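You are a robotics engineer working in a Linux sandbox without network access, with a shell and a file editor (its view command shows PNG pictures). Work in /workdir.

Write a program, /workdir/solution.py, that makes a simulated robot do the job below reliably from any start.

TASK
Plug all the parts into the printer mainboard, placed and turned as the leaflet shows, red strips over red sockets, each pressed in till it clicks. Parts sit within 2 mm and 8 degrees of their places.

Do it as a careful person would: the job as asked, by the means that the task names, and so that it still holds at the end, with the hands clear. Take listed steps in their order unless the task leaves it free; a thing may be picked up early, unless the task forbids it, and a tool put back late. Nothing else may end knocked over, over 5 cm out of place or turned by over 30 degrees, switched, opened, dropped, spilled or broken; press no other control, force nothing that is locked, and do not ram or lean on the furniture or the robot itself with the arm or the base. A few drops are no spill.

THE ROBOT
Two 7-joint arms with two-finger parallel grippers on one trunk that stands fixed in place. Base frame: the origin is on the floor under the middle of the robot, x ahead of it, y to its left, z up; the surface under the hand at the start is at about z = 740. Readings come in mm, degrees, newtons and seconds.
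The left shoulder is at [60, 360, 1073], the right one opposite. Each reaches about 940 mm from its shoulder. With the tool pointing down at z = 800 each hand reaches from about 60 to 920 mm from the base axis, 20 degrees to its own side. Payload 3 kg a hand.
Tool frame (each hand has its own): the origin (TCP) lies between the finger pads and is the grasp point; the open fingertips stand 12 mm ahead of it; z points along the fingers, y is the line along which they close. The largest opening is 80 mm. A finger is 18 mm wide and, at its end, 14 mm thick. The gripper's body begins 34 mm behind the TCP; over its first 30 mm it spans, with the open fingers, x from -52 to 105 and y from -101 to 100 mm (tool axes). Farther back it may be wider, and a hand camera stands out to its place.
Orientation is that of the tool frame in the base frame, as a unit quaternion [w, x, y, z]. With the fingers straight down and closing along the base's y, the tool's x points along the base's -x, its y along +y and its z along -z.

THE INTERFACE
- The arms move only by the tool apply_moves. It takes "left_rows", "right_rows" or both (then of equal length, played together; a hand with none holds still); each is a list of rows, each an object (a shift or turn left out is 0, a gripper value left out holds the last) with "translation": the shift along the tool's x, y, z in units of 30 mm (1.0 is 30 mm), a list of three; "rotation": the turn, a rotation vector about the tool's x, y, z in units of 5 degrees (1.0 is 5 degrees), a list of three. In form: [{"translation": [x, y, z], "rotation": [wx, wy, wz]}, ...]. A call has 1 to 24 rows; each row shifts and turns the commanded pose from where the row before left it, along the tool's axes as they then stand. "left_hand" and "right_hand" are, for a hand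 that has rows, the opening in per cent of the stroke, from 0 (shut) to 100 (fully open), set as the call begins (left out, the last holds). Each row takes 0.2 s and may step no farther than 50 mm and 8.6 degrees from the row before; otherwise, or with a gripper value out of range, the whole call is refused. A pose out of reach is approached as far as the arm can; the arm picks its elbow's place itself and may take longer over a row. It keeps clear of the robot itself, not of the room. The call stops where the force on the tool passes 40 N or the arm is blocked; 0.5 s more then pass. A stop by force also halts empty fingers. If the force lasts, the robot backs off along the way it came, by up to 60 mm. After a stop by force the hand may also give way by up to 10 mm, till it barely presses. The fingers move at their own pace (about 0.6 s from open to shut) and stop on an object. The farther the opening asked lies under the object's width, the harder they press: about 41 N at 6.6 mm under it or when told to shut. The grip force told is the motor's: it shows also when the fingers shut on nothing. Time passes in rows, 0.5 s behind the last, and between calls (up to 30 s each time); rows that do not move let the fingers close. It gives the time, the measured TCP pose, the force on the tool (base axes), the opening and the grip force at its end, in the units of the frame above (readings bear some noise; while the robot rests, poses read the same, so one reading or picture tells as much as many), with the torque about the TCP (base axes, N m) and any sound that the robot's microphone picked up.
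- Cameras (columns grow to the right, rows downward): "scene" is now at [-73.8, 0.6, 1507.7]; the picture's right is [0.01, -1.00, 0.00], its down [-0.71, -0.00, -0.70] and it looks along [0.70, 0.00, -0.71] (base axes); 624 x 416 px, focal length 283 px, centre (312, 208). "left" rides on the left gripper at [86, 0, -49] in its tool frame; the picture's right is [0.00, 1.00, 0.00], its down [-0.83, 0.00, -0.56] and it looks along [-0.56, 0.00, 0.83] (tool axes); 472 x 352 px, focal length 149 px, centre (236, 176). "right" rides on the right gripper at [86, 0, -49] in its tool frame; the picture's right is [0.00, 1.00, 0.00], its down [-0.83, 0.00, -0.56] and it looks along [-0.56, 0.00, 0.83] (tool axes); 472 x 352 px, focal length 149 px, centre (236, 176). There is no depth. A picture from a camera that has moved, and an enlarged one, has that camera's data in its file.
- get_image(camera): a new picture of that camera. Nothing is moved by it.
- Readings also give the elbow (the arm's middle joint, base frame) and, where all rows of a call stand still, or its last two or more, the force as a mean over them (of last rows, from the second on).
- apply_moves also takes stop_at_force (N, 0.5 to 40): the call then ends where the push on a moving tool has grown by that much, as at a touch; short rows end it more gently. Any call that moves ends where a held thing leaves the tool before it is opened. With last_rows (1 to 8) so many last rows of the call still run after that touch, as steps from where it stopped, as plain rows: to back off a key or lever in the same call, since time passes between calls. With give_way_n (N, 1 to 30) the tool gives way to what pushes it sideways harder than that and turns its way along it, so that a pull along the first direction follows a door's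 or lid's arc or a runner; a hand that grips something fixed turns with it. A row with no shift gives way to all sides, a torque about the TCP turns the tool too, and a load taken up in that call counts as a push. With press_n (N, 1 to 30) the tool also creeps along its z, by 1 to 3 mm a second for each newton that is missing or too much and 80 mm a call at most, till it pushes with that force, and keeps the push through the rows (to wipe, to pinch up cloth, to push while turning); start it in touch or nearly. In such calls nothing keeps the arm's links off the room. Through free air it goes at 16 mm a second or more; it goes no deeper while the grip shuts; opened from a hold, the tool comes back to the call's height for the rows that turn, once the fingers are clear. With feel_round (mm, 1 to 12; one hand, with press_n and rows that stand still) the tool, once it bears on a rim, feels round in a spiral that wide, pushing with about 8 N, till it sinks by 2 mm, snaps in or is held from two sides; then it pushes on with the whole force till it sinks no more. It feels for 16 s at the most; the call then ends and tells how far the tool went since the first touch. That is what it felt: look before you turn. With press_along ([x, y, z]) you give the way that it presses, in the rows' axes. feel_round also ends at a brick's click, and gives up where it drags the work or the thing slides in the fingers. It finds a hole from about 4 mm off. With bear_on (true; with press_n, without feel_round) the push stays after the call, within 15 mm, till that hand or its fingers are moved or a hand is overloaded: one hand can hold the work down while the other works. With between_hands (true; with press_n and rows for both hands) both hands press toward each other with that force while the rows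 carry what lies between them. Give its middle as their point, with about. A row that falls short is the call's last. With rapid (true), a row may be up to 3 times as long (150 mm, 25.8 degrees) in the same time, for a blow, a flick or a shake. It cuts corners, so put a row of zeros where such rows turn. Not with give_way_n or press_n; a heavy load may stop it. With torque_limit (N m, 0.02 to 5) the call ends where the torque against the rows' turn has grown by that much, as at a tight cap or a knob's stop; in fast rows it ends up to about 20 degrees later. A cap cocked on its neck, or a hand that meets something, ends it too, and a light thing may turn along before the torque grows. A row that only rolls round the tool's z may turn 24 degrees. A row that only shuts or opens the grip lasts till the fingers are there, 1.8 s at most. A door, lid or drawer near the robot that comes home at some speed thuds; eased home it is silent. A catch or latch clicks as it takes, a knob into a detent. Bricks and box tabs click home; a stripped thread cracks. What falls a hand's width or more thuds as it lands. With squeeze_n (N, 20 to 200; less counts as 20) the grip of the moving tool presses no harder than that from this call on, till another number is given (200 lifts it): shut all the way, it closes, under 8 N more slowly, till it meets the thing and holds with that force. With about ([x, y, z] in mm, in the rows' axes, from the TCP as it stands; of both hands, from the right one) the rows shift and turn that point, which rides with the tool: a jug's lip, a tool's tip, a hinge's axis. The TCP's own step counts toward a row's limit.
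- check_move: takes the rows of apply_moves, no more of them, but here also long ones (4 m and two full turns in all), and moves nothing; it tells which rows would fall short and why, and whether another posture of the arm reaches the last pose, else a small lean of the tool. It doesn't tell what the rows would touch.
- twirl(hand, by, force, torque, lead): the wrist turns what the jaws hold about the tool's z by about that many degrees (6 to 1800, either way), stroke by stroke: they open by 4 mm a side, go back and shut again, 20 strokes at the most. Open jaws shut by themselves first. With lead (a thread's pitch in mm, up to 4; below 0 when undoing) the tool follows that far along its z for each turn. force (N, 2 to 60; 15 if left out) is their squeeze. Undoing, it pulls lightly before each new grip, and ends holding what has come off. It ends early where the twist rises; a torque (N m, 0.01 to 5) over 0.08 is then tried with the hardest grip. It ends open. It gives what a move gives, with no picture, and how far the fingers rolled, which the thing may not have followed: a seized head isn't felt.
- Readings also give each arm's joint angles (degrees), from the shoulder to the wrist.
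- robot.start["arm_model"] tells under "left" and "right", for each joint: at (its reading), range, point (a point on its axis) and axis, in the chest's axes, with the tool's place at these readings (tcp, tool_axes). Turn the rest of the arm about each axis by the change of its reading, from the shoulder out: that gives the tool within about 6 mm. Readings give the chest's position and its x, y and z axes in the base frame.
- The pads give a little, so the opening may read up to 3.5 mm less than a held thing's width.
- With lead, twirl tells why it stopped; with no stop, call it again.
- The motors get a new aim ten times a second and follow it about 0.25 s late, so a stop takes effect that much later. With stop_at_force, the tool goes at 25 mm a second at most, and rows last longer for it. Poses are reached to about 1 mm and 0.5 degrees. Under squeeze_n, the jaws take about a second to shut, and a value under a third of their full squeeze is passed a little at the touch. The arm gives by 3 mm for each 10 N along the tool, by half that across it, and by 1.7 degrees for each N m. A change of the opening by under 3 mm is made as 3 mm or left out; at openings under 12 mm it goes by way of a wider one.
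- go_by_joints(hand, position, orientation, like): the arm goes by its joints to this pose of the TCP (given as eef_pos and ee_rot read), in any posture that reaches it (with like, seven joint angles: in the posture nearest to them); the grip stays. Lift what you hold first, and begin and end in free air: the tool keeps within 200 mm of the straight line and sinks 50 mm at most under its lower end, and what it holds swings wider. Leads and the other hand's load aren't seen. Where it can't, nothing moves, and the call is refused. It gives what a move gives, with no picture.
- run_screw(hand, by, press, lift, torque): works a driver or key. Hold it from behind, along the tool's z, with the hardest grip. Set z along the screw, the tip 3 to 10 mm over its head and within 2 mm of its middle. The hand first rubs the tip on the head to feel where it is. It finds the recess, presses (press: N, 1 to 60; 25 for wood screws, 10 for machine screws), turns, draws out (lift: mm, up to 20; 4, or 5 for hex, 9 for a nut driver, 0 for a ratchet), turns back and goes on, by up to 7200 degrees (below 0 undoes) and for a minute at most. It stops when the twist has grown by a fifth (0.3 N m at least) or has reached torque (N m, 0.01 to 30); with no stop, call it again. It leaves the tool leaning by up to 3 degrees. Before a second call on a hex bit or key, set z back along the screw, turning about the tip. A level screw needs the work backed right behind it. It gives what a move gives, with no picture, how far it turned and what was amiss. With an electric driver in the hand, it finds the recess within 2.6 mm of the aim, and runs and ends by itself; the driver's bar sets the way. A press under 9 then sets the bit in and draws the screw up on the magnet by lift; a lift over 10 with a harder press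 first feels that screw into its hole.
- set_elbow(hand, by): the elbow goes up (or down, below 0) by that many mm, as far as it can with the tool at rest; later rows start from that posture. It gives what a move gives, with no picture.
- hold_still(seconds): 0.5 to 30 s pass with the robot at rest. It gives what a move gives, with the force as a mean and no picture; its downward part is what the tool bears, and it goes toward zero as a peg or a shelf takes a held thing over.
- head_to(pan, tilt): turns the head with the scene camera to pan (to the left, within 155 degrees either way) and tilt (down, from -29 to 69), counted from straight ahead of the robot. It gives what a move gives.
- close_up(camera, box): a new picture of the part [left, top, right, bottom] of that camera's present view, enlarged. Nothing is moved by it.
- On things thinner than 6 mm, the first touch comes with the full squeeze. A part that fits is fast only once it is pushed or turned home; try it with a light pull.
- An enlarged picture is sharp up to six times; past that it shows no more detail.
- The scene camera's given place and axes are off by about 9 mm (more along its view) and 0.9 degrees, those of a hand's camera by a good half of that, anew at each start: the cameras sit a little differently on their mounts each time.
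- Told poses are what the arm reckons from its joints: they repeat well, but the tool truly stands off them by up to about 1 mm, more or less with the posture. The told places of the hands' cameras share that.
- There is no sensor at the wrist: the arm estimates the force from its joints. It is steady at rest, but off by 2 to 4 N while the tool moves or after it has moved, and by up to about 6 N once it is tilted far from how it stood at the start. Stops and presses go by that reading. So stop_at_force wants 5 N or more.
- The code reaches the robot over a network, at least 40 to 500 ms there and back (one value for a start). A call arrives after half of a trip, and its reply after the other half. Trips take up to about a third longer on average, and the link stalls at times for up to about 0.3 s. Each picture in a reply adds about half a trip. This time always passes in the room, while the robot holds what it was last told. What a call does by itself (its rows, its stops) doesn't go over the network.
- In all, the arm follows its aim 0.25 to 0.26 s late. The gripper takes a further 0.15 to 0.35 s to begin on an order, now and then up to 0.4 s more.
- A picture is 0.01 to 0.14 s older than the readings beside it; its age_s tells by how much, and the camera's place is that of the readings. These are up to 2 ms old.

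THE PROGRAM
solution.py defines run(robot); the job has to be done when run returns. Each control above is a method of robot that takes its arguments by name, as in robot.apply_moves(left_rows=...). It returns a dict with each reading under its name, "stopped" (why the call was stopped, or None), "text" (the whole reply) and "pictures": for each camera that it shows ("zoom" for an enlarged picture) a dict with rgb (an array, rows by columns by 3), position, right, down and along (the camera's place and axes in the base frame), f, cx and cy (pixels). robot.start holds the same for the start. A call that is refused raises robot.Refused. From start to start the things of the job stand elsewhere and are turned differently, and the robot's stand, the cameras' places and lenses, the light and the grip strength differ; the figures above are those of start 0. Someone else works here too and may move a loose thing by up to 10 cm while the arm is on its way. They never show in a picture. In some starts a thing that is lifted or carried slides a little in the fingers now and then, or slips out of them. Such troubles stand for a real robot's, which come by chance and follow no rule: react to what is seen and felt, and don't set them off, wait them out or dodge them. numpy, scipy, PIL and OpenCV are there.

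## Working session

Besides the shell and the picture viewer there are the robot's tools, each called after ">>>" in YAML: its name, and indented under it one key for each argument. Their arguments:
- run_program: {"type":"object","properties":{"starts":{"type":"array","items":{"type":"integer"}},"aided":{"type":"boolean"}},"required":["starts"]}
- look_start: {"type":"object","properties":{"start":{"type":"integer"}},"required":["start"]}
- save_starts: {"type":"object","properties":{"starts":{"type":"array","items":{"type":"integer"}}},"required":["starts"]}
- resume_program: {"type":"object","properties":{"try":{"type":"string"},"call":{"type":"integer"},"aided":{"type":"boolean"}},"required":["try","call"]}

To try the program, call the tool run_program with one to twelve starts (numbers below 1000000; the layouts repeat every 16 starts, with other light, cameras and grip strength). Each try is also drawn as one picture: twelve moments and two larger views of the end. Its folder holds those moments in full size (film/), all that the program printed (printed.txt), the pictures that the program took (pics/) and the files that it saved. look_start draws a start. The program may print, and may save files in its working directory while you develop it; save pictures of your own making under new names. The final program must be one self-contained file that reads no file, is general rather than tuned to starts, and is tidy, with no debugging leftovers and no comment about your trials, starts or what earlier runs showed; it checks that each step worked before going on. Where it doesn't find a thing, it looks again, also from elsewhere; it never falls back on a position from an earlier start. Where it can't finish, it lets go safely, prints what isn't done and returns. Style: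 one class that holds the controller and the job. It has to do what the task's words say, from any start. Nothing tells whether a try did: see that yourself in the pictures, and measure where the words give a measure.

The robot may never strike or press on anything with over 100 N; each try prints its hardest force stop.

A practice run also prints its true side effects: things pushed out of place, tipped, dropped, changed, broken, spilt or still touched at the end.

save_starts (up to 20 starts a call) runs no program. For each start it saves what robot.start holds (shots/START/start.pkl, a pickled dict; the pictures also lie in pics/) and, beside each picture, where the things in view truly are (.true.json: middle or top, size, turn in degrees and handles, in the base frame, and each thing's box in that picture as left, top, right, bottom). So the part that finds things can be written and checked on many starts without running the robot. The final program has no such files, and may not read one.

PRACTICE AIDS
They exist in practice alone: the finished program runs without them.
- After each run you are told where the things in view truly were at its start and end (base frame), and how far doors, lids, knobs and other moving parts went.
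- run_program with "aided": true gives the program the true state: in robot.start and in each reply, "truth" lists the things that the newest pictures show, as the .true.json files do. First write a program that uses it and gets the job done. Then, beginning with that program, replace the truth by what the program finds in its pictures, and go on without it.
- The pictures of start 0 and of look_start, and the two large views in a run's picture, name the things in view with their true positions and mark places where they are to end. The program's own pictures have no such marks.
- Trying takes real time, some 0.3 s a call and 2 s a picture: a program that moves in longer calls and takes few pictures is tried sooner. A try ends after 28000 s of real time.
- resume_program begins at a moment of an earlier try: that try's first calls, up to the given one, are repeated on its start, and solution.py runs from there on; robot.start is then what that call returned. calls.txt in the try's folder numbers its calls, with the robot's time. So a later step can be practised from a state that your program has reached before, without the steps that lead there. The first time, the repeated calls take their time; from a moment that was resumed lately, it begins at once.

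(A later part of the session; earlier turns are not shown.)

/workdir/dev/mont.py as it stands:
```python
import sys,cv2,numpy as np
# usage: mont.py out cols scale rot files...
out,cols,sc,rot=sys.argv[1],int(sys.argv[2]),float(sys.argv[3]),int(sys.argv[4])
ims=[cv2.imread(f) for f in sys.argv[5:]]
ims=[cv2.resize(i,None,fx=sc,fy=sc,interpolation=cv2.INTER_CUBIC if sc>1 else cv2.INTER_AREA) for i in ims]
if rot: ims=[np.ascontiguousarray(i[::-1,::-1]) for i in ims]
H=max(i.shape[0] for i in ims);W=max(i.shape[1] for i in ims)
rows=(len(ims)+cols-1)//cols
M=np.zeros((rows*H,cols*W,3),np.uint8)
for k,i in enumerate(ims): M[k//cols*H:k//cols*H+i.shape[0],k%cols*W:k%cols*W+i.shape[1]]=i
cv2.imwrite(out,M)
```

>>> run_program:
  starts: [16,18,19,20,21,22,23,24,25,26,27,28]
  aided: true

```text
start 16: the program ran to its end; ended at 8 s after 7 calls; force stops 0; side effects: none; picture: runs/006_start16/film.png
truly, at the start (base frame, mm): printer mainboard middle [682.0, 38.0, 752.0], turned -89.0 degrees; stepper driver middle [775.0, -149.0, 747.0], turned 168.0 degrees; stepper driver middle [713.0, -190.0, 757.0], turned 90.0 degrees; stepper driver middle [795.0, -100.0, 747.0], turned 29.0 degrees; stepper driver middle [546.0, -113.0, 747.0], turned 28.0 degrees; stepper driver middle [637.0, -190.0, 757.0], turned -90.0 degrees; wireless module middle [677.0, -254.0, 751.0], turned 99.0 degrees; heater relay middle [723.0, 154.0, 748.0], turned -102.0 degrees; memory card middle [620.0, 212.0, 760.0], turned -92.0 degrees; terminal block middle [606.0, 323.0, 750.0], turned 151.0 degrees; terminal block middle [571.0, 200.0, 750.0], turned -107.0 degrees; blade fuse middle [578.0, -32.0, 742.0], turned -20.0 degrees; blade fuse middle [666.0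, 303.0, 756.0], turned -93.0 degrees; blade fuse middle [650.0, 212.0, 746.0], turned 152.0 degrees; driver tray middle [675.0, -190.0, 746.0], turned -90.0 degrees; fuse tray middle [662.0, 272.0, 748.0], turned -92.0 degrees
truly, at the end (base frame, mm): printer mainboard middle [682.0, 38.0, 752.0], turned -89.0 degrees; stepper driver middle [775.0, -149.0, 747.0], turned 168.0 degrees; stepper driver middle [713.0, -190.0, 757.0], turned 90.0 degrees; stepper driver middle [795.0, -100.0, 747.0], turned 29.0 degrees; stepper driver middle [546.0, -113.0, 747.0], turned 28.0 degrees; stepper driver middle [637.0, -190.0, 757.0], turned -90.0 degrees; wireless module middle [677.0, -254.0, 751.0], turned 99.0 degrees; heater relay middle [723.0, 154.0, 748.0], turned -102.0 degrees; memory card middle [620.0, 212.0, 760.0], turned -92.0 degrees; terminal block middle [606.0, 323.0, 750.0], turned 151.0 degrees; terminal block middle [571.0, 200.0, 750.0], turned -107.0 degrees; blade fuse middle [578.0, -32.0, 742.0], turned -20.0 degrees; blade fuse middle [666.0, 303.0, 756.0], turned -93.0 degrees; blade fuse middle [650.0, 212.0, 746.0], turned 152.0 degrees; leaflet middle [933.0, 79.0, 873.0], turned -90.0 degrees; driver tray middle [675.0, -190.0, 746.0], turned -90.0 degrees
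left err [ 0.1 -0.2 -0.8] [-0.11  0.    0.11] 2.0 []
right err [ 0.6  0.  -0.4] [ 0.23 -0.23 -0.11] 3.6 []
right err [-2.65  0.5  -2.19] [-0.44  0.29  0.17] 7.8 []
z (352, 472, 3) 371.5 235.4 168.7 None

start 18: the program ran to its end; ended at 8 s after 7 calls; force stops 0; side effects: none; picture: runs/006_start18/film.png
truly, at the start (base frame, mm): printer mainboard middle [578.0, 4.0, 752.0], turned -97.0 degrees; stepper driver middle [813.0, -305.0, 747.0], turned -142.0 degrees; stepper driver middle [663.0, -240.0, 757.0], turned 90.0 degrees; stepper driver middle [386.0, -245.0, 747.0], turned 175.0 degrees; stepper driver middle [461.0, -219.0, 747.0], turned 71.0 degrees; stepper driver middle [587.0, -240.0, 757.0], turned -90.0 degrees; wireless module middle [728.0, -119.0, 747.0], turned 15.0 degrees; heater relay middle [574.0, 229.0, 753.0], turned 16.0 degrees; memory card middle [608.0, 180.0, 760.0], turned -83.0 degrees; terminal block middle [880.0, 227.0, 746.0], turned -57.0 degrees; terminal block middle [707.0, 225.0, 752.0], turned -124.0 degrees; blade fuse middle [723.0, 109.0, 742.0], turned 39.0 degrees; blade fuse middle [638.0, 277.0, 756.0], turned -83.0 degrees; driver tray middle [625.0, -240.0, 746.0], turned -90.0 degrees; fuse tray middle [640.0, 246.0, 748.0], turned -83.0 degrees; leaflet middle [870.0, -16.0, 873.0], turned -92.0 degrees
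truly, at the end (base frame, mm): printer mainboard middle [578.0, 4.0, 752.0], turned -97.0 degrees; stepper driver middle [813.0, -305.0, 747.0], turned -142.0 degrees; stepper driver middle [663.0, -240.0, 757.0], turned 90.0 degrees; stepper driver middle [386.0, -245.0, 747.0], turned 175.0 degrees; stepper driver middle [461.0, -219.0, 747.0], turned 71.0 degrees; stepper driver middle [587.0, -240.0, 757.0], turned -90.0 degrees; wireless module middle [728.0, -119.0, 747.0], turned 15.0 degrees; heater relay middle [574.0, 229.0, 753.0], turned 16.0 degrees; memory card middle [608.0, 180.0, 760.0], turned -83.0 degrees; terminal block middle [880.0, 227.0, 746.0], turned -57.0 degrees; terminal block middle [707.0, 225.0, 752.0], turned -124.0 degrees; blade fuse middle [723.0, 109.0, 742.0], turned 39.0 degrees; blade fuse middle [638.0, 277.0, 756.0], turned -83.0 degrees; driver tray middle [625.0, -240.0, 746.0], turned -90.0 degrees; leaflet middle [870.0, -16.0, 873.0], turned -92.0 degrees; fuse tray middle [640.0, 246.0, 748.0], turned -83.0 degrees
left err [-0.1 -0.1  0.5] [-0.34 -0.11  0.  ] 1.8 []
right err [-0.9 -0.5  0.6] [ 0.23 -0.11  0.23] 3.6 []
right err [ 2.55 -2.3  -2.09] [-0.27  0.17 -0.31] 7.7 []
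z (352, 472, 3) 368.2 230.6 178.8 None

start 19: the program ran to its end; ended at 7 s after 7 calls; force stops 0; side effects: none; picture: runs/006_start19/film.png
truly, at the start (base frame, mm): printer mainboard middle [614.0, 61.0, 752.0], turned -88.0 degrees; stepper driver middle [718.0, -49.0, 747.0], turned 25.0 degrees; stepper driver middle [663.0, -190.0, 757.0], turned 90.0 degrees; stepper driver middle [805.0, -173.0, 747.0], turned 116.0 degrees; stepper driver middle [480.0, -145.0, 747.0], turned -45.0 degrees; stepper driver middle [587.0, -190.0, 757.0], turned -90.0 degrees; wireless module middle [751.0, -285.0, 747.0], turned -5.0 degrees; heater relay middle [724.0, 397.0, 748.0], turned 173.0 degrees; memory card middle [576.0, 219.0, 760.0], turned -92.0 degrees; terminal block middle [471.0, 242.0, 746.0], turned 115.0 degrees; terminal block middle [429.0, 298.0, 746.0], turned -154.0 degrees; blade fuse middle [456.0, -73.0, 742.0], turned 122.0 degrees; blade fuse middle [621.0, 311.0, 756.0], turned -92.0 degrees; driver tray middle [625.0, -190.0, 746.0], turned -90.0 degrees; fuse tray middle [618.0, 280.0, 748.0], turned -92.0 degrees; leaflet middle [861.0, 71.0, 873.0], turned -94.0 degrees
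truly, at the end (base frame, mm): printer mainboard middle [614.0, 61.0, 752.0], turned -88.0 degrees; stepper driver middle [718.0, -49.0, 747.0], turned 25.0 degrees; stepper driver middle [663.0, -190.0, 757.0], turned 90.0 degrees; stepper driver middle [805.0, -173.0, 747.0], turned 116.0 degrees; stepper driver middle [480.0, -145.0, 747.0], turned -45.0 degrees; stepper driver middle [587.0, -190.0, 757.0], turned -90.0 degrees; wireless module middle [751.0, -285.0, 747.0], turned -5.0 degrees; heater relay middle [724.0, 397.0, 748.0], turned 173.0 degrees; memory card middle [576.0, 219.0, 760.0], turned -92.0 degrees; terminal block middle [471.0, 242.0, 746.0], turned 115.0 degrees; terminal block middle [429.0, 298.0, 746.0], turned -154.0 degrees; blade fuse middle [456.0, -73.0, 742.0], turned 122.0 degrees; blade fuse middle [621.0, 311.0, 756.0], turned -92.0 degrees; leaflet middle [861.0, 71.0, 873.0], turned -94.0 degrees; fuse tray middle [618.0, 280.0, 748.0], turned -92.0 degrees; driver tray middle [625.0, -190.0, 746.0], turned -90.0 degrees
left err [-0.4 -0.3 -0.4] [ 0.   -0.23 -0.11] 1.6 []
right err [-0.5 -0.1 -0.2] [ 0.23 -0.23  0.  ] 3.6 []
right err [-0.75 -1.2  -1.69] [-0.37  0.17 -0.18] 7.2 []
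z (352, 472, 3) 371.1 232.4 172.9 None

start 20: the program ran to its end; ended at 9 s after 7 calls; force stops 0; side effects: none; picture: runs/006_start20/film.png
truly, at the start (base frame, mm): printer mainboard middle [629.0, 40.0, 752.0], turned -100.0 degrees; stepper driver middle [665.0, -106.0, 752.0], turned -113.0 degrees; stepper driver middle [713.0, -190.0, 757.0], turned 90.0 degrees; stepper driver middle [844.0, -265.0, 747.0], turned -128.0 degrees; stepper driver middle [677.0, -336.0, 747.0], turned -105.0 degrees; stepper driver middle [637.0, -190.0, 757.0], turned -90.0 degrees; wireless module middle [579.0, -281.0, 747.0], turned -175.0 degrees; heater relay middle [778.0, 43.0, 748.0], turned -58.0 degrees; memory card middle [635.0, 228.0, 760.0], turned -90.0 degrees; terminal block middle [504.0, 270.0, 746.0], turned -67.0 degrees; terminal block middle [860.0, 312.0, 746.0], turned 77.0 degrees; blade fuse middle [755.0, 130.0, 742.0], turned 33.0 degrees; blade fuse middle [677.0, 321.0, 756.0], turned -90.0 degrees; blade fuse middle [489.0, 175.0, 742.0], turned 148.0 degrees; fuse tray middle [675.0, 290.0, 748.0], turned -90.0 degrees; driver tray middle [675.0, -190.0, 746.0], turned -90.0 degrees
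truly, at the end (base frame, mm): printer mainboard middle [629.0, 40.0, 752.0], turned -100.0 degrees; stepper driver middle [665.0, -106.0, 752.0], turned -113.0 degrees; stepper driver middle [713.0, -190.0, 757.0], turned 90.0 degrees; stepper driver middle [844.0, -265.0, 747.0], turned -128.0 degrees; stepper driver middle [677.0, -336.0, 747.0], turned -105.0 degrees; stepper driver middle [637.0, -190.0, 757.0], turned -90.0 degrees; wireless module middle [579.0, -281.0, 747.0], turned -175.0 degrees; heater relay middle [778.0, 43.0, 748.0], turned -58.0 degrees; memory card middle [635.0, 228.0, 760.0], turned -90.0 degrees; terminal block middle [504.0, 270.0, 746.0], turned -67.0 degrees; terminal block middle [860.0, 312.0, 746.0], turned 77.0 degrees; blade fuse middle [755.0, 130.0, 742.0], turned 33.0 degrees; blade fuse middle [677.0, 321.0, 756.0], turned -90.0 degrees; blade fuse middle [489.0, 175.0, 742.0], turned 148.0 degrees; driver tray middle [675.0, -190.0, 746.0], turned -90.0 degrees; leaflet middle [918.0, 23.0, 873.0], turned -91.0 degrees
left err [-0.1  0.1 -0.7] [ 0.11 -0.11 -0.11] 2.8 []
right err [-0.2 -1.1 -0.4] [0.23 0.   0.  ] 4.7 []
right err [-0.45  0.4  -1.69] [-0.47 -0.07 -0.05] 8.8 []
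z (352, 472, 3) 370.6 235.0 174.4 None

start 21: the program ran to its end; ended at 8 s after 7 calls; force stops 0; side effects: none; picture: runs/006_start21/film.png
truly, at the start (base frame, mm): printer mainboard middle [716.0, 16.0, 752.0], turned -99.0 degrees; stepper driver middle [834.0, 3.0, 747.0], turned 111.0 degrees; stepper driver middle [813.0, -240.0, 757.0], turned 90.0 degrees; stepper driver middle [787.0, -374.0, 747.0], turned -65.0 degrees; stepper driver middle [725.0, -122.0, 747.0], turned 70.0 degrees; stepper driver middle [737.0, -240.0, 757.0], turned -90.0 degrees; wireless module middle [803.0, -280.0, 751.0], turned -4.0 degrees; heater relay middle [863.0, 229.0, 752.0], turned -2.0 degrees; memory card middle [735.0, 178.0, 760.0], turned -90.0 degrees; terminal block middle [644.0, 156.0, 746.0], turned 89.0 degrees; terminal block middle [908.0, 367.0, 746.0], turned -95.0 degrees; blade fuse middle [773.0, 181.0, 746.0], turned -94.0 degrees; blade fuse middle [777.0, 271.0, 756.0], turned -90.0 degrees; driver tray middle [775.0, -240.0, 746.0], turned -90.0 degrees; fuse tray middle [775.0, 240.0, 748.0], turned -90.0 degrees
truly, at the end (base frame, mm): printer mainboard middle [716.0, 16.0, 752.0], turned -99.0 degrees; stepper driver middle [834.0, 3.0, 747.0], turned 111.0 degrees; stepper driver middle [813.0, -240.0, 757.0], turned 90.0 degrees; stepper driver middle [787.0, -374.0, 747.0], turned -65.0 degrees; stepper driver middle [725.0, -122.0, 747.0], turned 70.0 degrees; stepper driver middle [737.0, -240.0, 757.0], turned -90.0 degrees; wireless module middle [803.0, -280.0, 751.0], turned -4.0 degrees; heater relay middle [863.0, 229.0, 752.0], turned -2.0 degrees; memory card middle [735.0, 178.0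, 760.0], turned -90.0 degrees; terminal block middle [644.0, 156.0, 746.0], turned 89.0 degrees; terminal block middle [908.0, 367.0, 746.0], turned -95.0 degrees; blade fuse middle [773.0, 181.0, 746.0], turned -94.0 degrees; blade fuse middle [777.0, 271.0, 756.0], turned -90.0 degrees; blade fuse middle [922.0, 307.0, 742.0], turned -31.0 degrees; fuse tray middle [775.0, 240.0, 748.0], turned -90.0 degrees; driver tray middle [775.0, -240.0, 746.0], turned -90.0 degrees
left err [ 1.7 -1.4 -0.2] [-0.11  0.11  0.  ] 2.5 []
right err [ 0.   0.3 -0.5] [ 0.11 -0.23  0.  ] 4.2 []
right err [-4.35 -4.9   0.41] [-0.11  0.06  0.01] 8.3 []
z (352, 472, 3) 377.2 225.9 167.9 None

start 22: the program ran to its end; ended at 9 s after 7 calls; force stops 0; side effects: none; picture: runs/006_start22/film.png
truly, at the start (base frame, mm): printer mainboard middle [632.0, 38.0, 752.0], turned -89.0 degrees; stepper driver middle [811.0, -313.0, 747.0], turned -88.0 degrees; stepper driver middle [713.0, -190.0, 757.0], turned 90.0 degrees; stepper driver middle [485.0, -197.0, 747.0], turned 173.0 degrees; stepper driver middle [683.0, -267.0, 751.0], turned 24.0 degrees; stepper driver middle [637.0, -190.0, 757.0], turned -90.0 degrees; wireless module middle [432.0, 35.0, 747.0], turned -176.0 degrees; heater relay middle [661.0, 164.0, 748.0], turned -5.0 degrees; memory card middle [635.0, 228.0, 760.0], turned -90.0 degrees; terminal block middle [913.0, 317.0, 746.0], turned -119.0 degrees; terminal block middle [734.0, 477.0, 746.0], turned -13.0 degrees; blade fuse middle [484.0, 233.0, 742.0], turned -91.0 degrees; blade fuse middle [677.0, 321.0, 756.0], turned -90.0 degrees; blade fuse middle [466.0, 161.0, 742.0], turned 77.0 degrees; driver tray middle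 [675.0, -190.0, 746.0], turned -90.0 degrees; fuse tray middle [675.0, 290.0, 748.0], turned -90.0 degrees
truly, at the end (base frame, mm): printer mainboard middle [632.0, 38.0, 752.0], turned -89.0 degrees; stepper driver middle [811.0, -313.0, 747.0], turned -88.0 degrees; stepper driver middle [713.0, -190.0, 757.0], turned 90.0 degrees; stepper driver middle [485.0, -197.0, 747.0], turned 173.0 degrees; stepper driver middle [683.0, -267.0, 751.0], turned 24.0 degrees; stepper driver middle [637.0, -190.0, 757.0], turned -90.0 degrees; wireless module middle [432.0, 35.0, 747.0], turned -176.0 degrees; heater relay middle [661.0, 164.0, 748.0], turned -5.0 degrees; memory card middle [635.0, 228.0, 760.0], turned -90.0 degrees; terminal block middle [913.0, 317.0, 746.0], turned -119.0 degrees; terminal block middle [734.0, 477.0, 746.0], turned -13.0 degrees; blade fuse middle [484.0, 233.0, 742.0], turned -91.0 degrees; blade fuse middle [677.0, 321.0, 756.0], turned -90.0 degrees; blade fuse middle [466.0, 161.0, 742.0], turned 77.0 degrees; driver tray middle [675.0, -190.0, 746.0], turned -90.0 degrees; fuse tray middle [675.0, 290.0, 748.0], turned -90.0 degrees
left err [-0.1  0.2 -0.4] [ 0.   -0.23  0.11] 1.5 []
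right err [-0.8 -0.6  0.2] [0.23 0.   0.  ] 3.8 []
right err [-0.35 -1.3  -1.39] [-0.13  0.06 -0.1 ] 8.3 []
z (352, 472, 3) 371.3 233.0 174.3 None

start 23: the program ran to its end; ended at 9 s after 7 calls; force stops 0; side effects: none; picture: runs/006_start23/film.png
truly, at the start (base frame, mm): printer mainboard middle [601.0, 28.0, 752.0], turned -86.0 degrees; stepper driver middle [600.0, -105.0, 751.0], turned 8.0 degrees; stepper driver middle [663.0, -190.0, 757.0], turned 90.0 degrees; stepper driver middle [732.0, -11.0, 747.0], turned 95.0 degrees; stepper driver middle [479.0, -15.0, 747.0], turned -30.0 degrees; stepper driver middle [587.0, -190.0, 757.0], turned -90.0 degrees; wireless module middle [482.0, -178.0, 747.0], turned 130.0 degrees; heater relay middle [748.0, 273.0, 748.0], turned 118.0 degrees; memory card middle [585.0, 228.0, 760.0], turned -90.0 degrees; terminal block middle [616.0, 366.0, 750.0], turned -109.0 degrees; terminal block middle [685.0, 322.0, 750.0], turned -56.0 degrees; blade fuse middle [729.0, 142.0, 742.0], turned -105.0 degrees; blade fuse middle [627.0, 321.0, 756.0], turned -90.0 degrees; blade fuse middle [688.0, 188.0, 750.0], turned -36.0 degrees; fuse tray middle [625.0, 290.0, 748.0], turned -90.0 degrees; driver tray middle [625.0, -190.0, 746.0], turned -90.0 degrees
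truly, at the end (base frame, mm): printer mainboard middle [601.0, 28.0, 752.0], turned -86.0 degrees; stepper driver middle [600.0, -105.0, 751.0], turned 8.0 degrees; stepper driver middle [663.0, -190.0, 757.0], turned 90.0 degrees; stepper driver middle [732.0, -11.0, 747.0], turned 95.0 degrees; stepper driver middle [479.0, -15.0, 747.0], turned -30.0 degrees; stepper driver middle [587.0, -190.0, 757.0], turned -90.0 degrees; wireless module middle [482.0, -178.0, 747.0], turned 130.0 degrees; heater relay middle [748.0, 273.0, 748.0], turned 118.0 degrees; memory card middle [585.0, 228.0, 760.0], turned -90.0 degrees; terminal block middle [616.0, 366.0, 750.0], turned -109.0 degrees; terminal block middle [685.0, 322.0, 750.0], turned -56.0 degrees; blade fuse middle [729.0, 142.0, 742.0], turned -105.0 degrees; blade fuse middle [627.0, 321.0, 756.0], turned -90.0 degrees; blade fuse middle [688.0, 188.0, 750.0], turned -36.0 degrees; driver tray middle [625.0, -190.0, 746.0], turned -90.0 degrees; leaflet middle [880.0, 17.0, 873.0], turned -83.0 degrees
left err [-0.3  0.6 -0.2] [-0.11  0.    0.  ] 1.5 []
right err [-0.6 -0.1 -0.1] [ 0.23 -0.11  0.11] 3.6 []
right err [ 0.55 -1.3  -1.19] [-0.45  0.29  0.06] 8.3 []
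z (352, 472, 3) 371.3 231.8 175.3 None

start 24: the program ran to its end; ended at 10 s after 7 calls; force stops 0; side effects: none; picture: runs/006_start24/film.png
truly, at the start (base frame, mm): printer mainboard middle [642.0, -3.0, 752.0], turned -91.0 degrees; stepper driver middle [526.0, -344.0, 747.0], turned 151.0 degrees; stepper driver middle [713.0, -240.0, 757.0], turned 90.0 degrees; stepper driver middle [812.0, -314.0, 747.0], turned -119.0 degrees; stepper driver middle [611.0, -281.0, 752.0], turned -43.0 degrees; stepper driver middle [637.0, -240.0, 757.0], turned -90.0 degrees; wireless module middle [668.0, -414.0, 747.0], turned 56.0 degrees; heater relay middle [742.0, 300.0, 753.0], turned 161.0 degrees; memory card middle [635.0, 178.0, 760.0], turned -90.0 degrees; terminal block middle [574.0, 392.0, 746.0], turned 43.0 degrees; terminal block middle [827.0, 337.0, 746.0], turned -134.0 degrees; blade fuse middle [565.0, 283.0, 742.0], turned -90.0 degrees; blade fuse middle [677.0, 271.0, 756.0], turned -90.0 degrees; blade fuse middle [750.0, 53.0, 742.0], turned -56.0 degrees; driver tray middle [675.0, -240.0, 746.0], turned -90.0 degrees; fuse tray middle [675.0, 240.0, 748.0], turned -90.0 degrees
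truly, at the end (base frame, mm): printer mainboard middle [642.0, -3.0, 752.0], turned -91.0 degrees; stepper driver middle [526.0, -344.0, 747.0], turned 151.0 degrees; stepper driver middle [713.0, -240.0, 757.0], turned 90.0 degrees; stepper driver middle [812.0, -314.0, 747.0], turned -119.0 degrees; stepper driver middle [611.0, -281.0, 752.0], turned -43.0 degrees; stepper driver middle [637.0, -240.0, 757.0], turned -90.0 degrees; wireless module middle [668.0, -414.0, 747.0], turned 56.0 degrees; heater relay middle [742.0, 300.0, 753.0], turned 161.0 degrees; memory card middle [635.0, 178.0, 760.0], turned -90.0 degrees; terminal block middle [574.0, 392.0, 746.0], turned 43.0 degrees; terminal block middle [827.0, 337.0, 746.0], turned -134.0 degrees; blade fuse middle [565.0, 283.0, 742.0], turned -90.0 degrees; blade fuse middle [677.0, 271.0, 756.0], turned -90.0 degrees; blade fuse middle [750.0, 53.0, 742.0], turned -56.0 degrees; driver tray middle [675.0, -240.0, 746.0], turned -90.0 degrees; leaflet middle [925.0, -27.0, 873.0], turned -84.0 degrees
left err [-0.1  0.6  0.3] [-0.23  0.   -0.11] 2.1 []
right err [-0.3 -0.4 -0.1] [ 0.23 -0.11  0.11] 4.0 []
right err [ 0.75 -1.3  -1.09] [-0.36 -0.07 -0.07] 9.0 []
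z (352, 472, 3) 370.8 232.1 176.9 None

start 25: the program ran to its end; ended at 8 s after 7 calls; force stops 0; side effects: none; picture: runs/006_start25/film.png
truly, at the start (base frame, mm): printer mainboard middle [596.0, -11.0, 752.0], turned -81.0 degrees; stepper driver middle [704.0, -398.0, 747.0], turned 163.0 degrees; stepper driver middle [662.0, -243.0, 757.0], turned 88.0 degrees; stepper driver middle [708.0, -56.0, 747.0], turned 128.0 degrees; stepper driver middle [424.0, 44.0, 747.0], turned -131.0 degrees; stepper driver middle [586.0, -240.0, 757.0], turned -92.0 degrees; wireless module middle [873.0, -265.0, 747.0], turned -83.0 degrees; heater relay middle [674.0, 275.0, 752.0], turned 63.0 degrees; memory card middle [585.0, 178.0, 760.0], turned -90.0 degrees; terminal block middle [411.0, 184.0, 746.0], turned -147.0 degrees; terminal block middle [777.0, 252.0, 746.0], turned 124.0 degrees; blade fuse middle [533.0, 391.0, 742.0], turned 144.0 degrees; blade fuse middle [627.0, 271.0, 756.0], turned -90.0 degrees; blade fuse middle [736.0, 144.0, 742.0], turned 33.0 degrees; driver tray middle [624.0, -242.0, 746.0], turned -92.0 degrees; fuse tray middle [625.0, 240.0, 748.0], turned -90.0 degrees
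truly, at the end (base frame, mm): printer mainboard middle [596.0, -11.0, 752.0], turned -81.0 degrees; stepper driver middle [704.0, -398.0, 747.0], turned 163.0 degrees; stepper driver middle [662.0, -243.0, 757.0], turned 88.0 degrees; stepper driver middle [708.0, -56.0, 747.0], turned 128.0 degrees; stepper driver middle [424.0, 44.0, 747.0], turned -131.0 degrees; stepper driver middle [586.0, -240.0, 757.0], turned -92.0 degrees; wireless module middle [873.0, -265.0, 747.0], turned -83.0 degrees; heater relay middle [674.0, 275.0, 752.0], turned 63.0 degrees; memory card middle [585.0, 178.0, 760.0], turned -90.0 degrees; terminal block middle [411.0, 184.0, 746.0], turned -147.0 degrees; terminal block middle [777.0, 252.0, 746.0], turned 124.0 degrees; blade fuse middle [533.0, 391.0, 742.0], turned 144.0 degrees; blade fuse middle [627.0, 271.0, 756.0], turned -90.0 degrees; blade fuse middle [736.0, 144.0, 742.0], turned 33.0 degrees; driver tray middle [624.0, -242.0, 746.0], turned -92.0 degrees; leaflet middle [878.0, -9.0, 873.0], turned -91.0 degrees
left err [-0.9 -0.4 -0.4] [-0.11 -0.11 -0.11] 1.8 []
right err [-0.7  0.9 -0.6] [ 0.23 -0.23  0.  ] 3.8 []
right err [-0.05 -1.2  -1.79] [-0.6   0.17 -0.15] 7.4 []
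z (352, 472, 3) 370.6 231.5 174.1 None

start 26: the program ran to its end; ended at 9 s after 7 calls; force stops 0; side effects: none; picture: runs/006_start26/film.png
truly, at the start (base frame, mm): printer mainboard middle [698.0, 42.0, 752.0], turned -94.0 degrees; stepper driver middle [583.0, -66.0, 747.0], turned -121.0 degrees; stepper driver middle [763.0, -190.0, 757.0], turned 90.0 degrees; stepper driver middle [727.0, -246.0, 751.0], turned -69.0 degrees; stepper driver middle [824.0, 118.0, 747.0], turned 170.0 degrees; stepper driver middle [687.0, -190.0, 757.0], turned -90.0 degrees; wireless module middle [804.0, -42.0, 747.0], turned -109.0 degrees; heater relay middle [778.0, 261.0, 752.0], turned -100.0 degrees; memory card middle [685.0, 228.0, 760.0], turned -90.0 degrees; terminal block middle [727.0, 463.0, 746.0], turned 4.0 degrees; terminal block middle [716.0, 362.0, 750.0], turned -83.0 degrees; blade fuse middle [530.0, 416.0, 742.0], turned 151.0 degrees; blade fuse middle [727.0, 321.0, 756.0], turned -90.0 degrees; blade fuse middle [618.0, 411.0, 742.0], turned -143.0 degrees; driver tray middle [725.0, -190.0, 746.0], turned -90.0 degrees; fuse tray middle [725.0, 290.0, 748.0], turned -90.0 degrees
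truly, at the end (base frame, mm): printer mainboard middle [698.0, 42.0, 752.0], turned -94.0 degrees; stepper driver middle [583.0, -66.0, 747.0], turned -121.0 degrees; stepper driver middle [763.0, -190.0, 757.0], turned 90.0 degrees; stepper driver middle [727.0, -246.0, 751.0], turned -69.0 degrees; stepper driver middle [824.0, 118.0, 747.0], turned 170.0 degrees; stepper driver middle [687.0, -190.0, 757.0], turned -90.0 degrees; wireless module middle [804.0, -42.0, 747.0], turned -109.0 degrees; heater relay middle [778.0, 261.0, 752.0], turned -100.0 degrees; memory card middle [685.0, 228.0, 760.0], turned -90.0 degrees; terminal block middle [727.0, 463.0, 746.0], turned 4.0 degrees; terminal block middle [716.0, 362.0, 750.0], turned -83.0 degrees; blade fuse middle [530.0, 416.0, 742.0], turned 151.0 degrees; blade fuse middle [727.0, 321.0, 756.0], turned -90.0 degrees; blade fuse middle [618.0, 411.0, 742.0], turned -143.0 degrees; driver tray middle [725.0, -190.0, 746.0], turned -90.0 degrees; leaflet middle [981.0, 14.0, 873.0], turned -81.0 degrees
left err [-0.4 -0.2 -0.2] [-0.23 -0.11  0.  ] 1.6 []
right err [0.4 0.4 0. ] [0.   0.   0.11] 4.3 []
right err [-0.65 -0.8  -0.09] [-0.01 -0.3  -0.11] 9.0 []
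z (352, 472, 3) 373.5 234.4 175.7 None

start 27: the program ran to its end; ended at 8 s after 7 calls; force stops 0; side effects: none; picture: runs/006_start27/film.png
truly, at the start (base frame, mm): printer mainboard middle [696.0, 77.0, 752.0], turned -87.0 degrees; stepper driver middle [540.0, 19.0, 747.0], turned 172.0 degrees; stepper driver middle [763.0, -140.0, 757.0], turned 90.0 degrees; stepper driver middle [790.0, -60.0, 751.0], turned 1.0 degrees; stepper driver middle [523.0, -178.0, 747.0], turned -143.0 degrees; stepper driver middle [687.0, -140.0, 757.0], turned -90.0 degrees; wireless module middle [804.0, -263.0, 747.0], turned 149.0 degrees; heater relay middle [813.0, 59.0, 748.0], turned 73.0 degrees; memory card middle [685.0, 278.0, 760.0], turned -90.0 degrees; terminal block middle [597.0, 296.0, 746.0], turned 42.0 degrees; terminal block middle [564.0, 439.0, 746.0], turned -148.0 degrees; blade fuse middle [730.0, 223.0, 742.0], turned -25.0 degrees; blade fuse middle [727.0, 371.0, 756.0], turned -90.0 degrees; blade fuse middle [821.0, 252.0, 742.0], turned 89.0 degrees; driver tray middle [725.0, -140.0, 746.0], turned -90.0 degrees; fuse tray middle [725.0, 340.0, 748.0], turned -90.0 degrees
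truly, at the end (base frame, mm): printer mainboard middle [696.0, 77.0, 752.0], turned -87.0 degrees; stepper driver middle [540.0, 19.0, 747.0], turned 172.0 degrees; stepper driver middle [763.0, -140.0, 757.0], turned 90.0 degrees; stepper driver middle [790.0, -60.0, 751.0], turned 1.0 degrees; stepper driver middle [523.0, -178.0, 747.0], turned -143.0 degrees; stepper driver middle [687.0, -140.0, 757.0], turned -90.0 degrees; wireless module middle [804.0, -263.0, 747.0], turned 149.0 degrees; heater relay middle [813.0, 59.0, 748.0], turned 73.0 degrees; memory card middle [685.0, 278.0, 760.0], turned -90.0 degrees; terminal block middle [597.0, 296.0, 746.0], turned 42.0 degrees; terminal block middle [564.0, 439.0, 746.0], turned -148.0 degrees; blade fuse middle [730.0, 223.0, 742.0], turned -25.0 degrees; blade fuse middle [727.0, 371.0, 756.0], turned -90.0 degrees; blade fuse middle [821.0, 252.0, 742.0], turned 89.0 degrees; driver tray middle [725.0, -140.0, 746.0], turned -90.0 degrees; leaflet middle [979.0, 73.0, 873.0], turned -90.0 degrees
left err [ 0.6 -0.7 -0.4] [0. 0. 0.] 2.3 []
right err [-0.7 -0.5 -0.5] [ 0.11 -0.23  0.11] 4.0 []
right err [ -8.95 -17.7    6.71] [-0.14 -0.52 -0.21] 8.1 []
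z (352, 472, 3) 391.2 200.6 165.8 None

start 28: the program ran to its end; ended at 8 s after 7 calls; force stops 0; side effects: none; picture: runs/006_start28/film.png
truly, at the start (base frame, mm): printer mainboard middle [619.0, 164.0, 752.0], turned -91.0 degrees; stepper driver middle [873.0, -82.0, 747.0], turned 163.0 degrees; stepper driver middle [713.0, -90.0, 757.0], turned 90.0 degrees; stepper driver middle [490.0, 10.0, 747.0], turned -151.0 degrees; stepper driver middle [822.0, -152.0, 747.0], turned 73.0 degrees; stepper driver middle [637.0, -90.0, 757.0], turned -90.0 degrees; wireless module middle [560.0, -64.0, 747.0], turned -148.0 degrees; heater relay middle [522.0, 485.0, 748.0], turned -142.0 degrees; memory card middle [635.0, 328.0, 760.0], turned -90.0 degrees; terminal block middle [538.0, 376.0, 746.0], turned 64.0 degrees; terminal block middle [565.0, 499.0, 746.0], turned -89.0 degrees; fuse tray middle [675.0, 390.0, 748.0], turned -90.0 degrees
truly, at the end (base frame, mm): printer mainboard middle [619.0, 164.0, 752.0], turned -91.0 degrees; stepper driver middle [713.0, -90.0, 757.0], turned 90.0 degrees; stepper driver middle [490.0, 10.0, 747.0], turned -151.0 degrees; stepper driver middle [822.0, -152.0, 747.0], turned 73.0 degrees; stepper driver middle [637.0, -90.0, 757.0], turned -90.0 degrees; wireless module middle [560.0, -64.0, 747.0], turned -148.0 degrees; heater relay middle [522.0, 485.0, 748.0], turned -142.0 degrees; memory card middle [635.0, 328.0, 760.0], turned -90.0 degrees; terminal block middle [538.0, 376.0, 746.0], turned 64.0 degrees; terminal block middle [565.0, 499.0, 746.0], turned -89.0 degrees; blade fuse middle [677.0, 421.0, 756.0], turned -90.0 degrees; fuse tray middle [675.0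, 390.0, 748.0], turned -90.0 degrees; leaflet middle [910.0, 169.0, 873.0], turned -99.0 degrees; driver tray middle [675.0, -90.0, 746.0], turned -90.0 degrees
left err [0.2 0.2 0.1] [-0.11 -0.11  0.  ] 1.2 []
right err [-0.1 -1.3 -0.1] [ 0.    0.11 -0.11] 3.4 []
right err [-4.65 -4.2   1.91] [ 0.14 -0.41  0.21] 8.0 []
z (352, 472, 3) 379.6 228.2 170.0 None
```

```bash
cd /workdir; ls runs; ls -l --time-style=full-iso runs/*/printed.txt; ls runs/*start18/pics
```

```text
002_start1
003_start1
004_start1
005_start1
006_start16
006_start18
006_start19
006_start20
006_start21
006_start22
006_start23
006_start24
006_start25
006_start26
006_start27
006_start28
-rw-r--r-- 1 agent agent 2289 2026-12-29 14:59:07.051907417 +0000 runs/003_start1/printed.txt
-rw-r--r-- 1 agent agent 1135 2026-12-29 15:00:21.543910139 +0000 runs/004_start1/printed.txt
-rw-r--r-- 1 agent agent 4418 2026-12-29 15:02:44.559915367 +0000 runs/005_start1/printed.txt
-rw-r--r-- 1 agent agent  203 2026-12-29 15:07:26.287925663 +0000 runs/006_start16/printed.txt
-rw-r--r-- 1 agent agent  203 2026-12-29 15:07:14.079925217 +0000 runs/006_start18/printed.txt
-rw-r--r-- 1 agent agent  203 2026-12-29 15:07:01.647924763 +0000 runs/006_start19/printed.txt
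-rw-r--r-- 1 agent agent  200 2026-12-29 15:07:14.251925224 +0000 runs/006_start20/printed.txt
-rw-r--r-- 1 agent agent  203 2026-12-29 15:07:26.351925666 +0000 runs/006_start21/printed.txt
-rw-r--r-- 1 agent agent  200 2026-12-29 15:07:14.147925220 +0000 runs/006_start22/printed.txt
-rw-r--r-- 1 agent agent  203 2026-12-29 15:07:02.719924802 +0000 runs/006_start23/printed.txt
-rw-r--r-- 1 agent agent  203 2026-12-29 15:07:15.067925253 +0000 runs/006_start24/printed.txt
-rw-r--r-- 1 agent agent  203 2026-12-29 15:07:26.199925660 +0000 runs/006_start25/printed.txt
-rw-r--r-- 1 agent agent  197 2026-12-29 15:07:26.247925662 +0000 runs/006_start26/printed.txt
-rw-r--r-- 1 agent agent  197 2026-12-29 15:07:02.883924808 +0000 runs/006_start27/printed.txt
-rw-r--r-- 1 agent agent  200 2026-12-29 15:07:02.723924802 +0000 runs/006_start28/printed.txt
000_left.json
000_left.png
000_right.json
000_right.png
000_scene.json
000_scene.png
003_scene.json
003_scene.png
004_zoom.json
004_zoom.png
005_zoom.json
005_zoom.png
007_zoom.json
007_zoom.png
```

```bash
cd /workdir/runs; python3 /workdir/dev/mont.py /tmp/a.png 4 0.75 0 006*/pics/004_zoom.png; python3 /workdir/dev/mont.py /tmp/b.png 4 0.9 1 006*/pics/007_zoom.png;  python3 /workdir/dev/mont.py /tmp/c.png 3 0.9 0 006*/pics/005_zoom.png
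```

```text
(no output)
```

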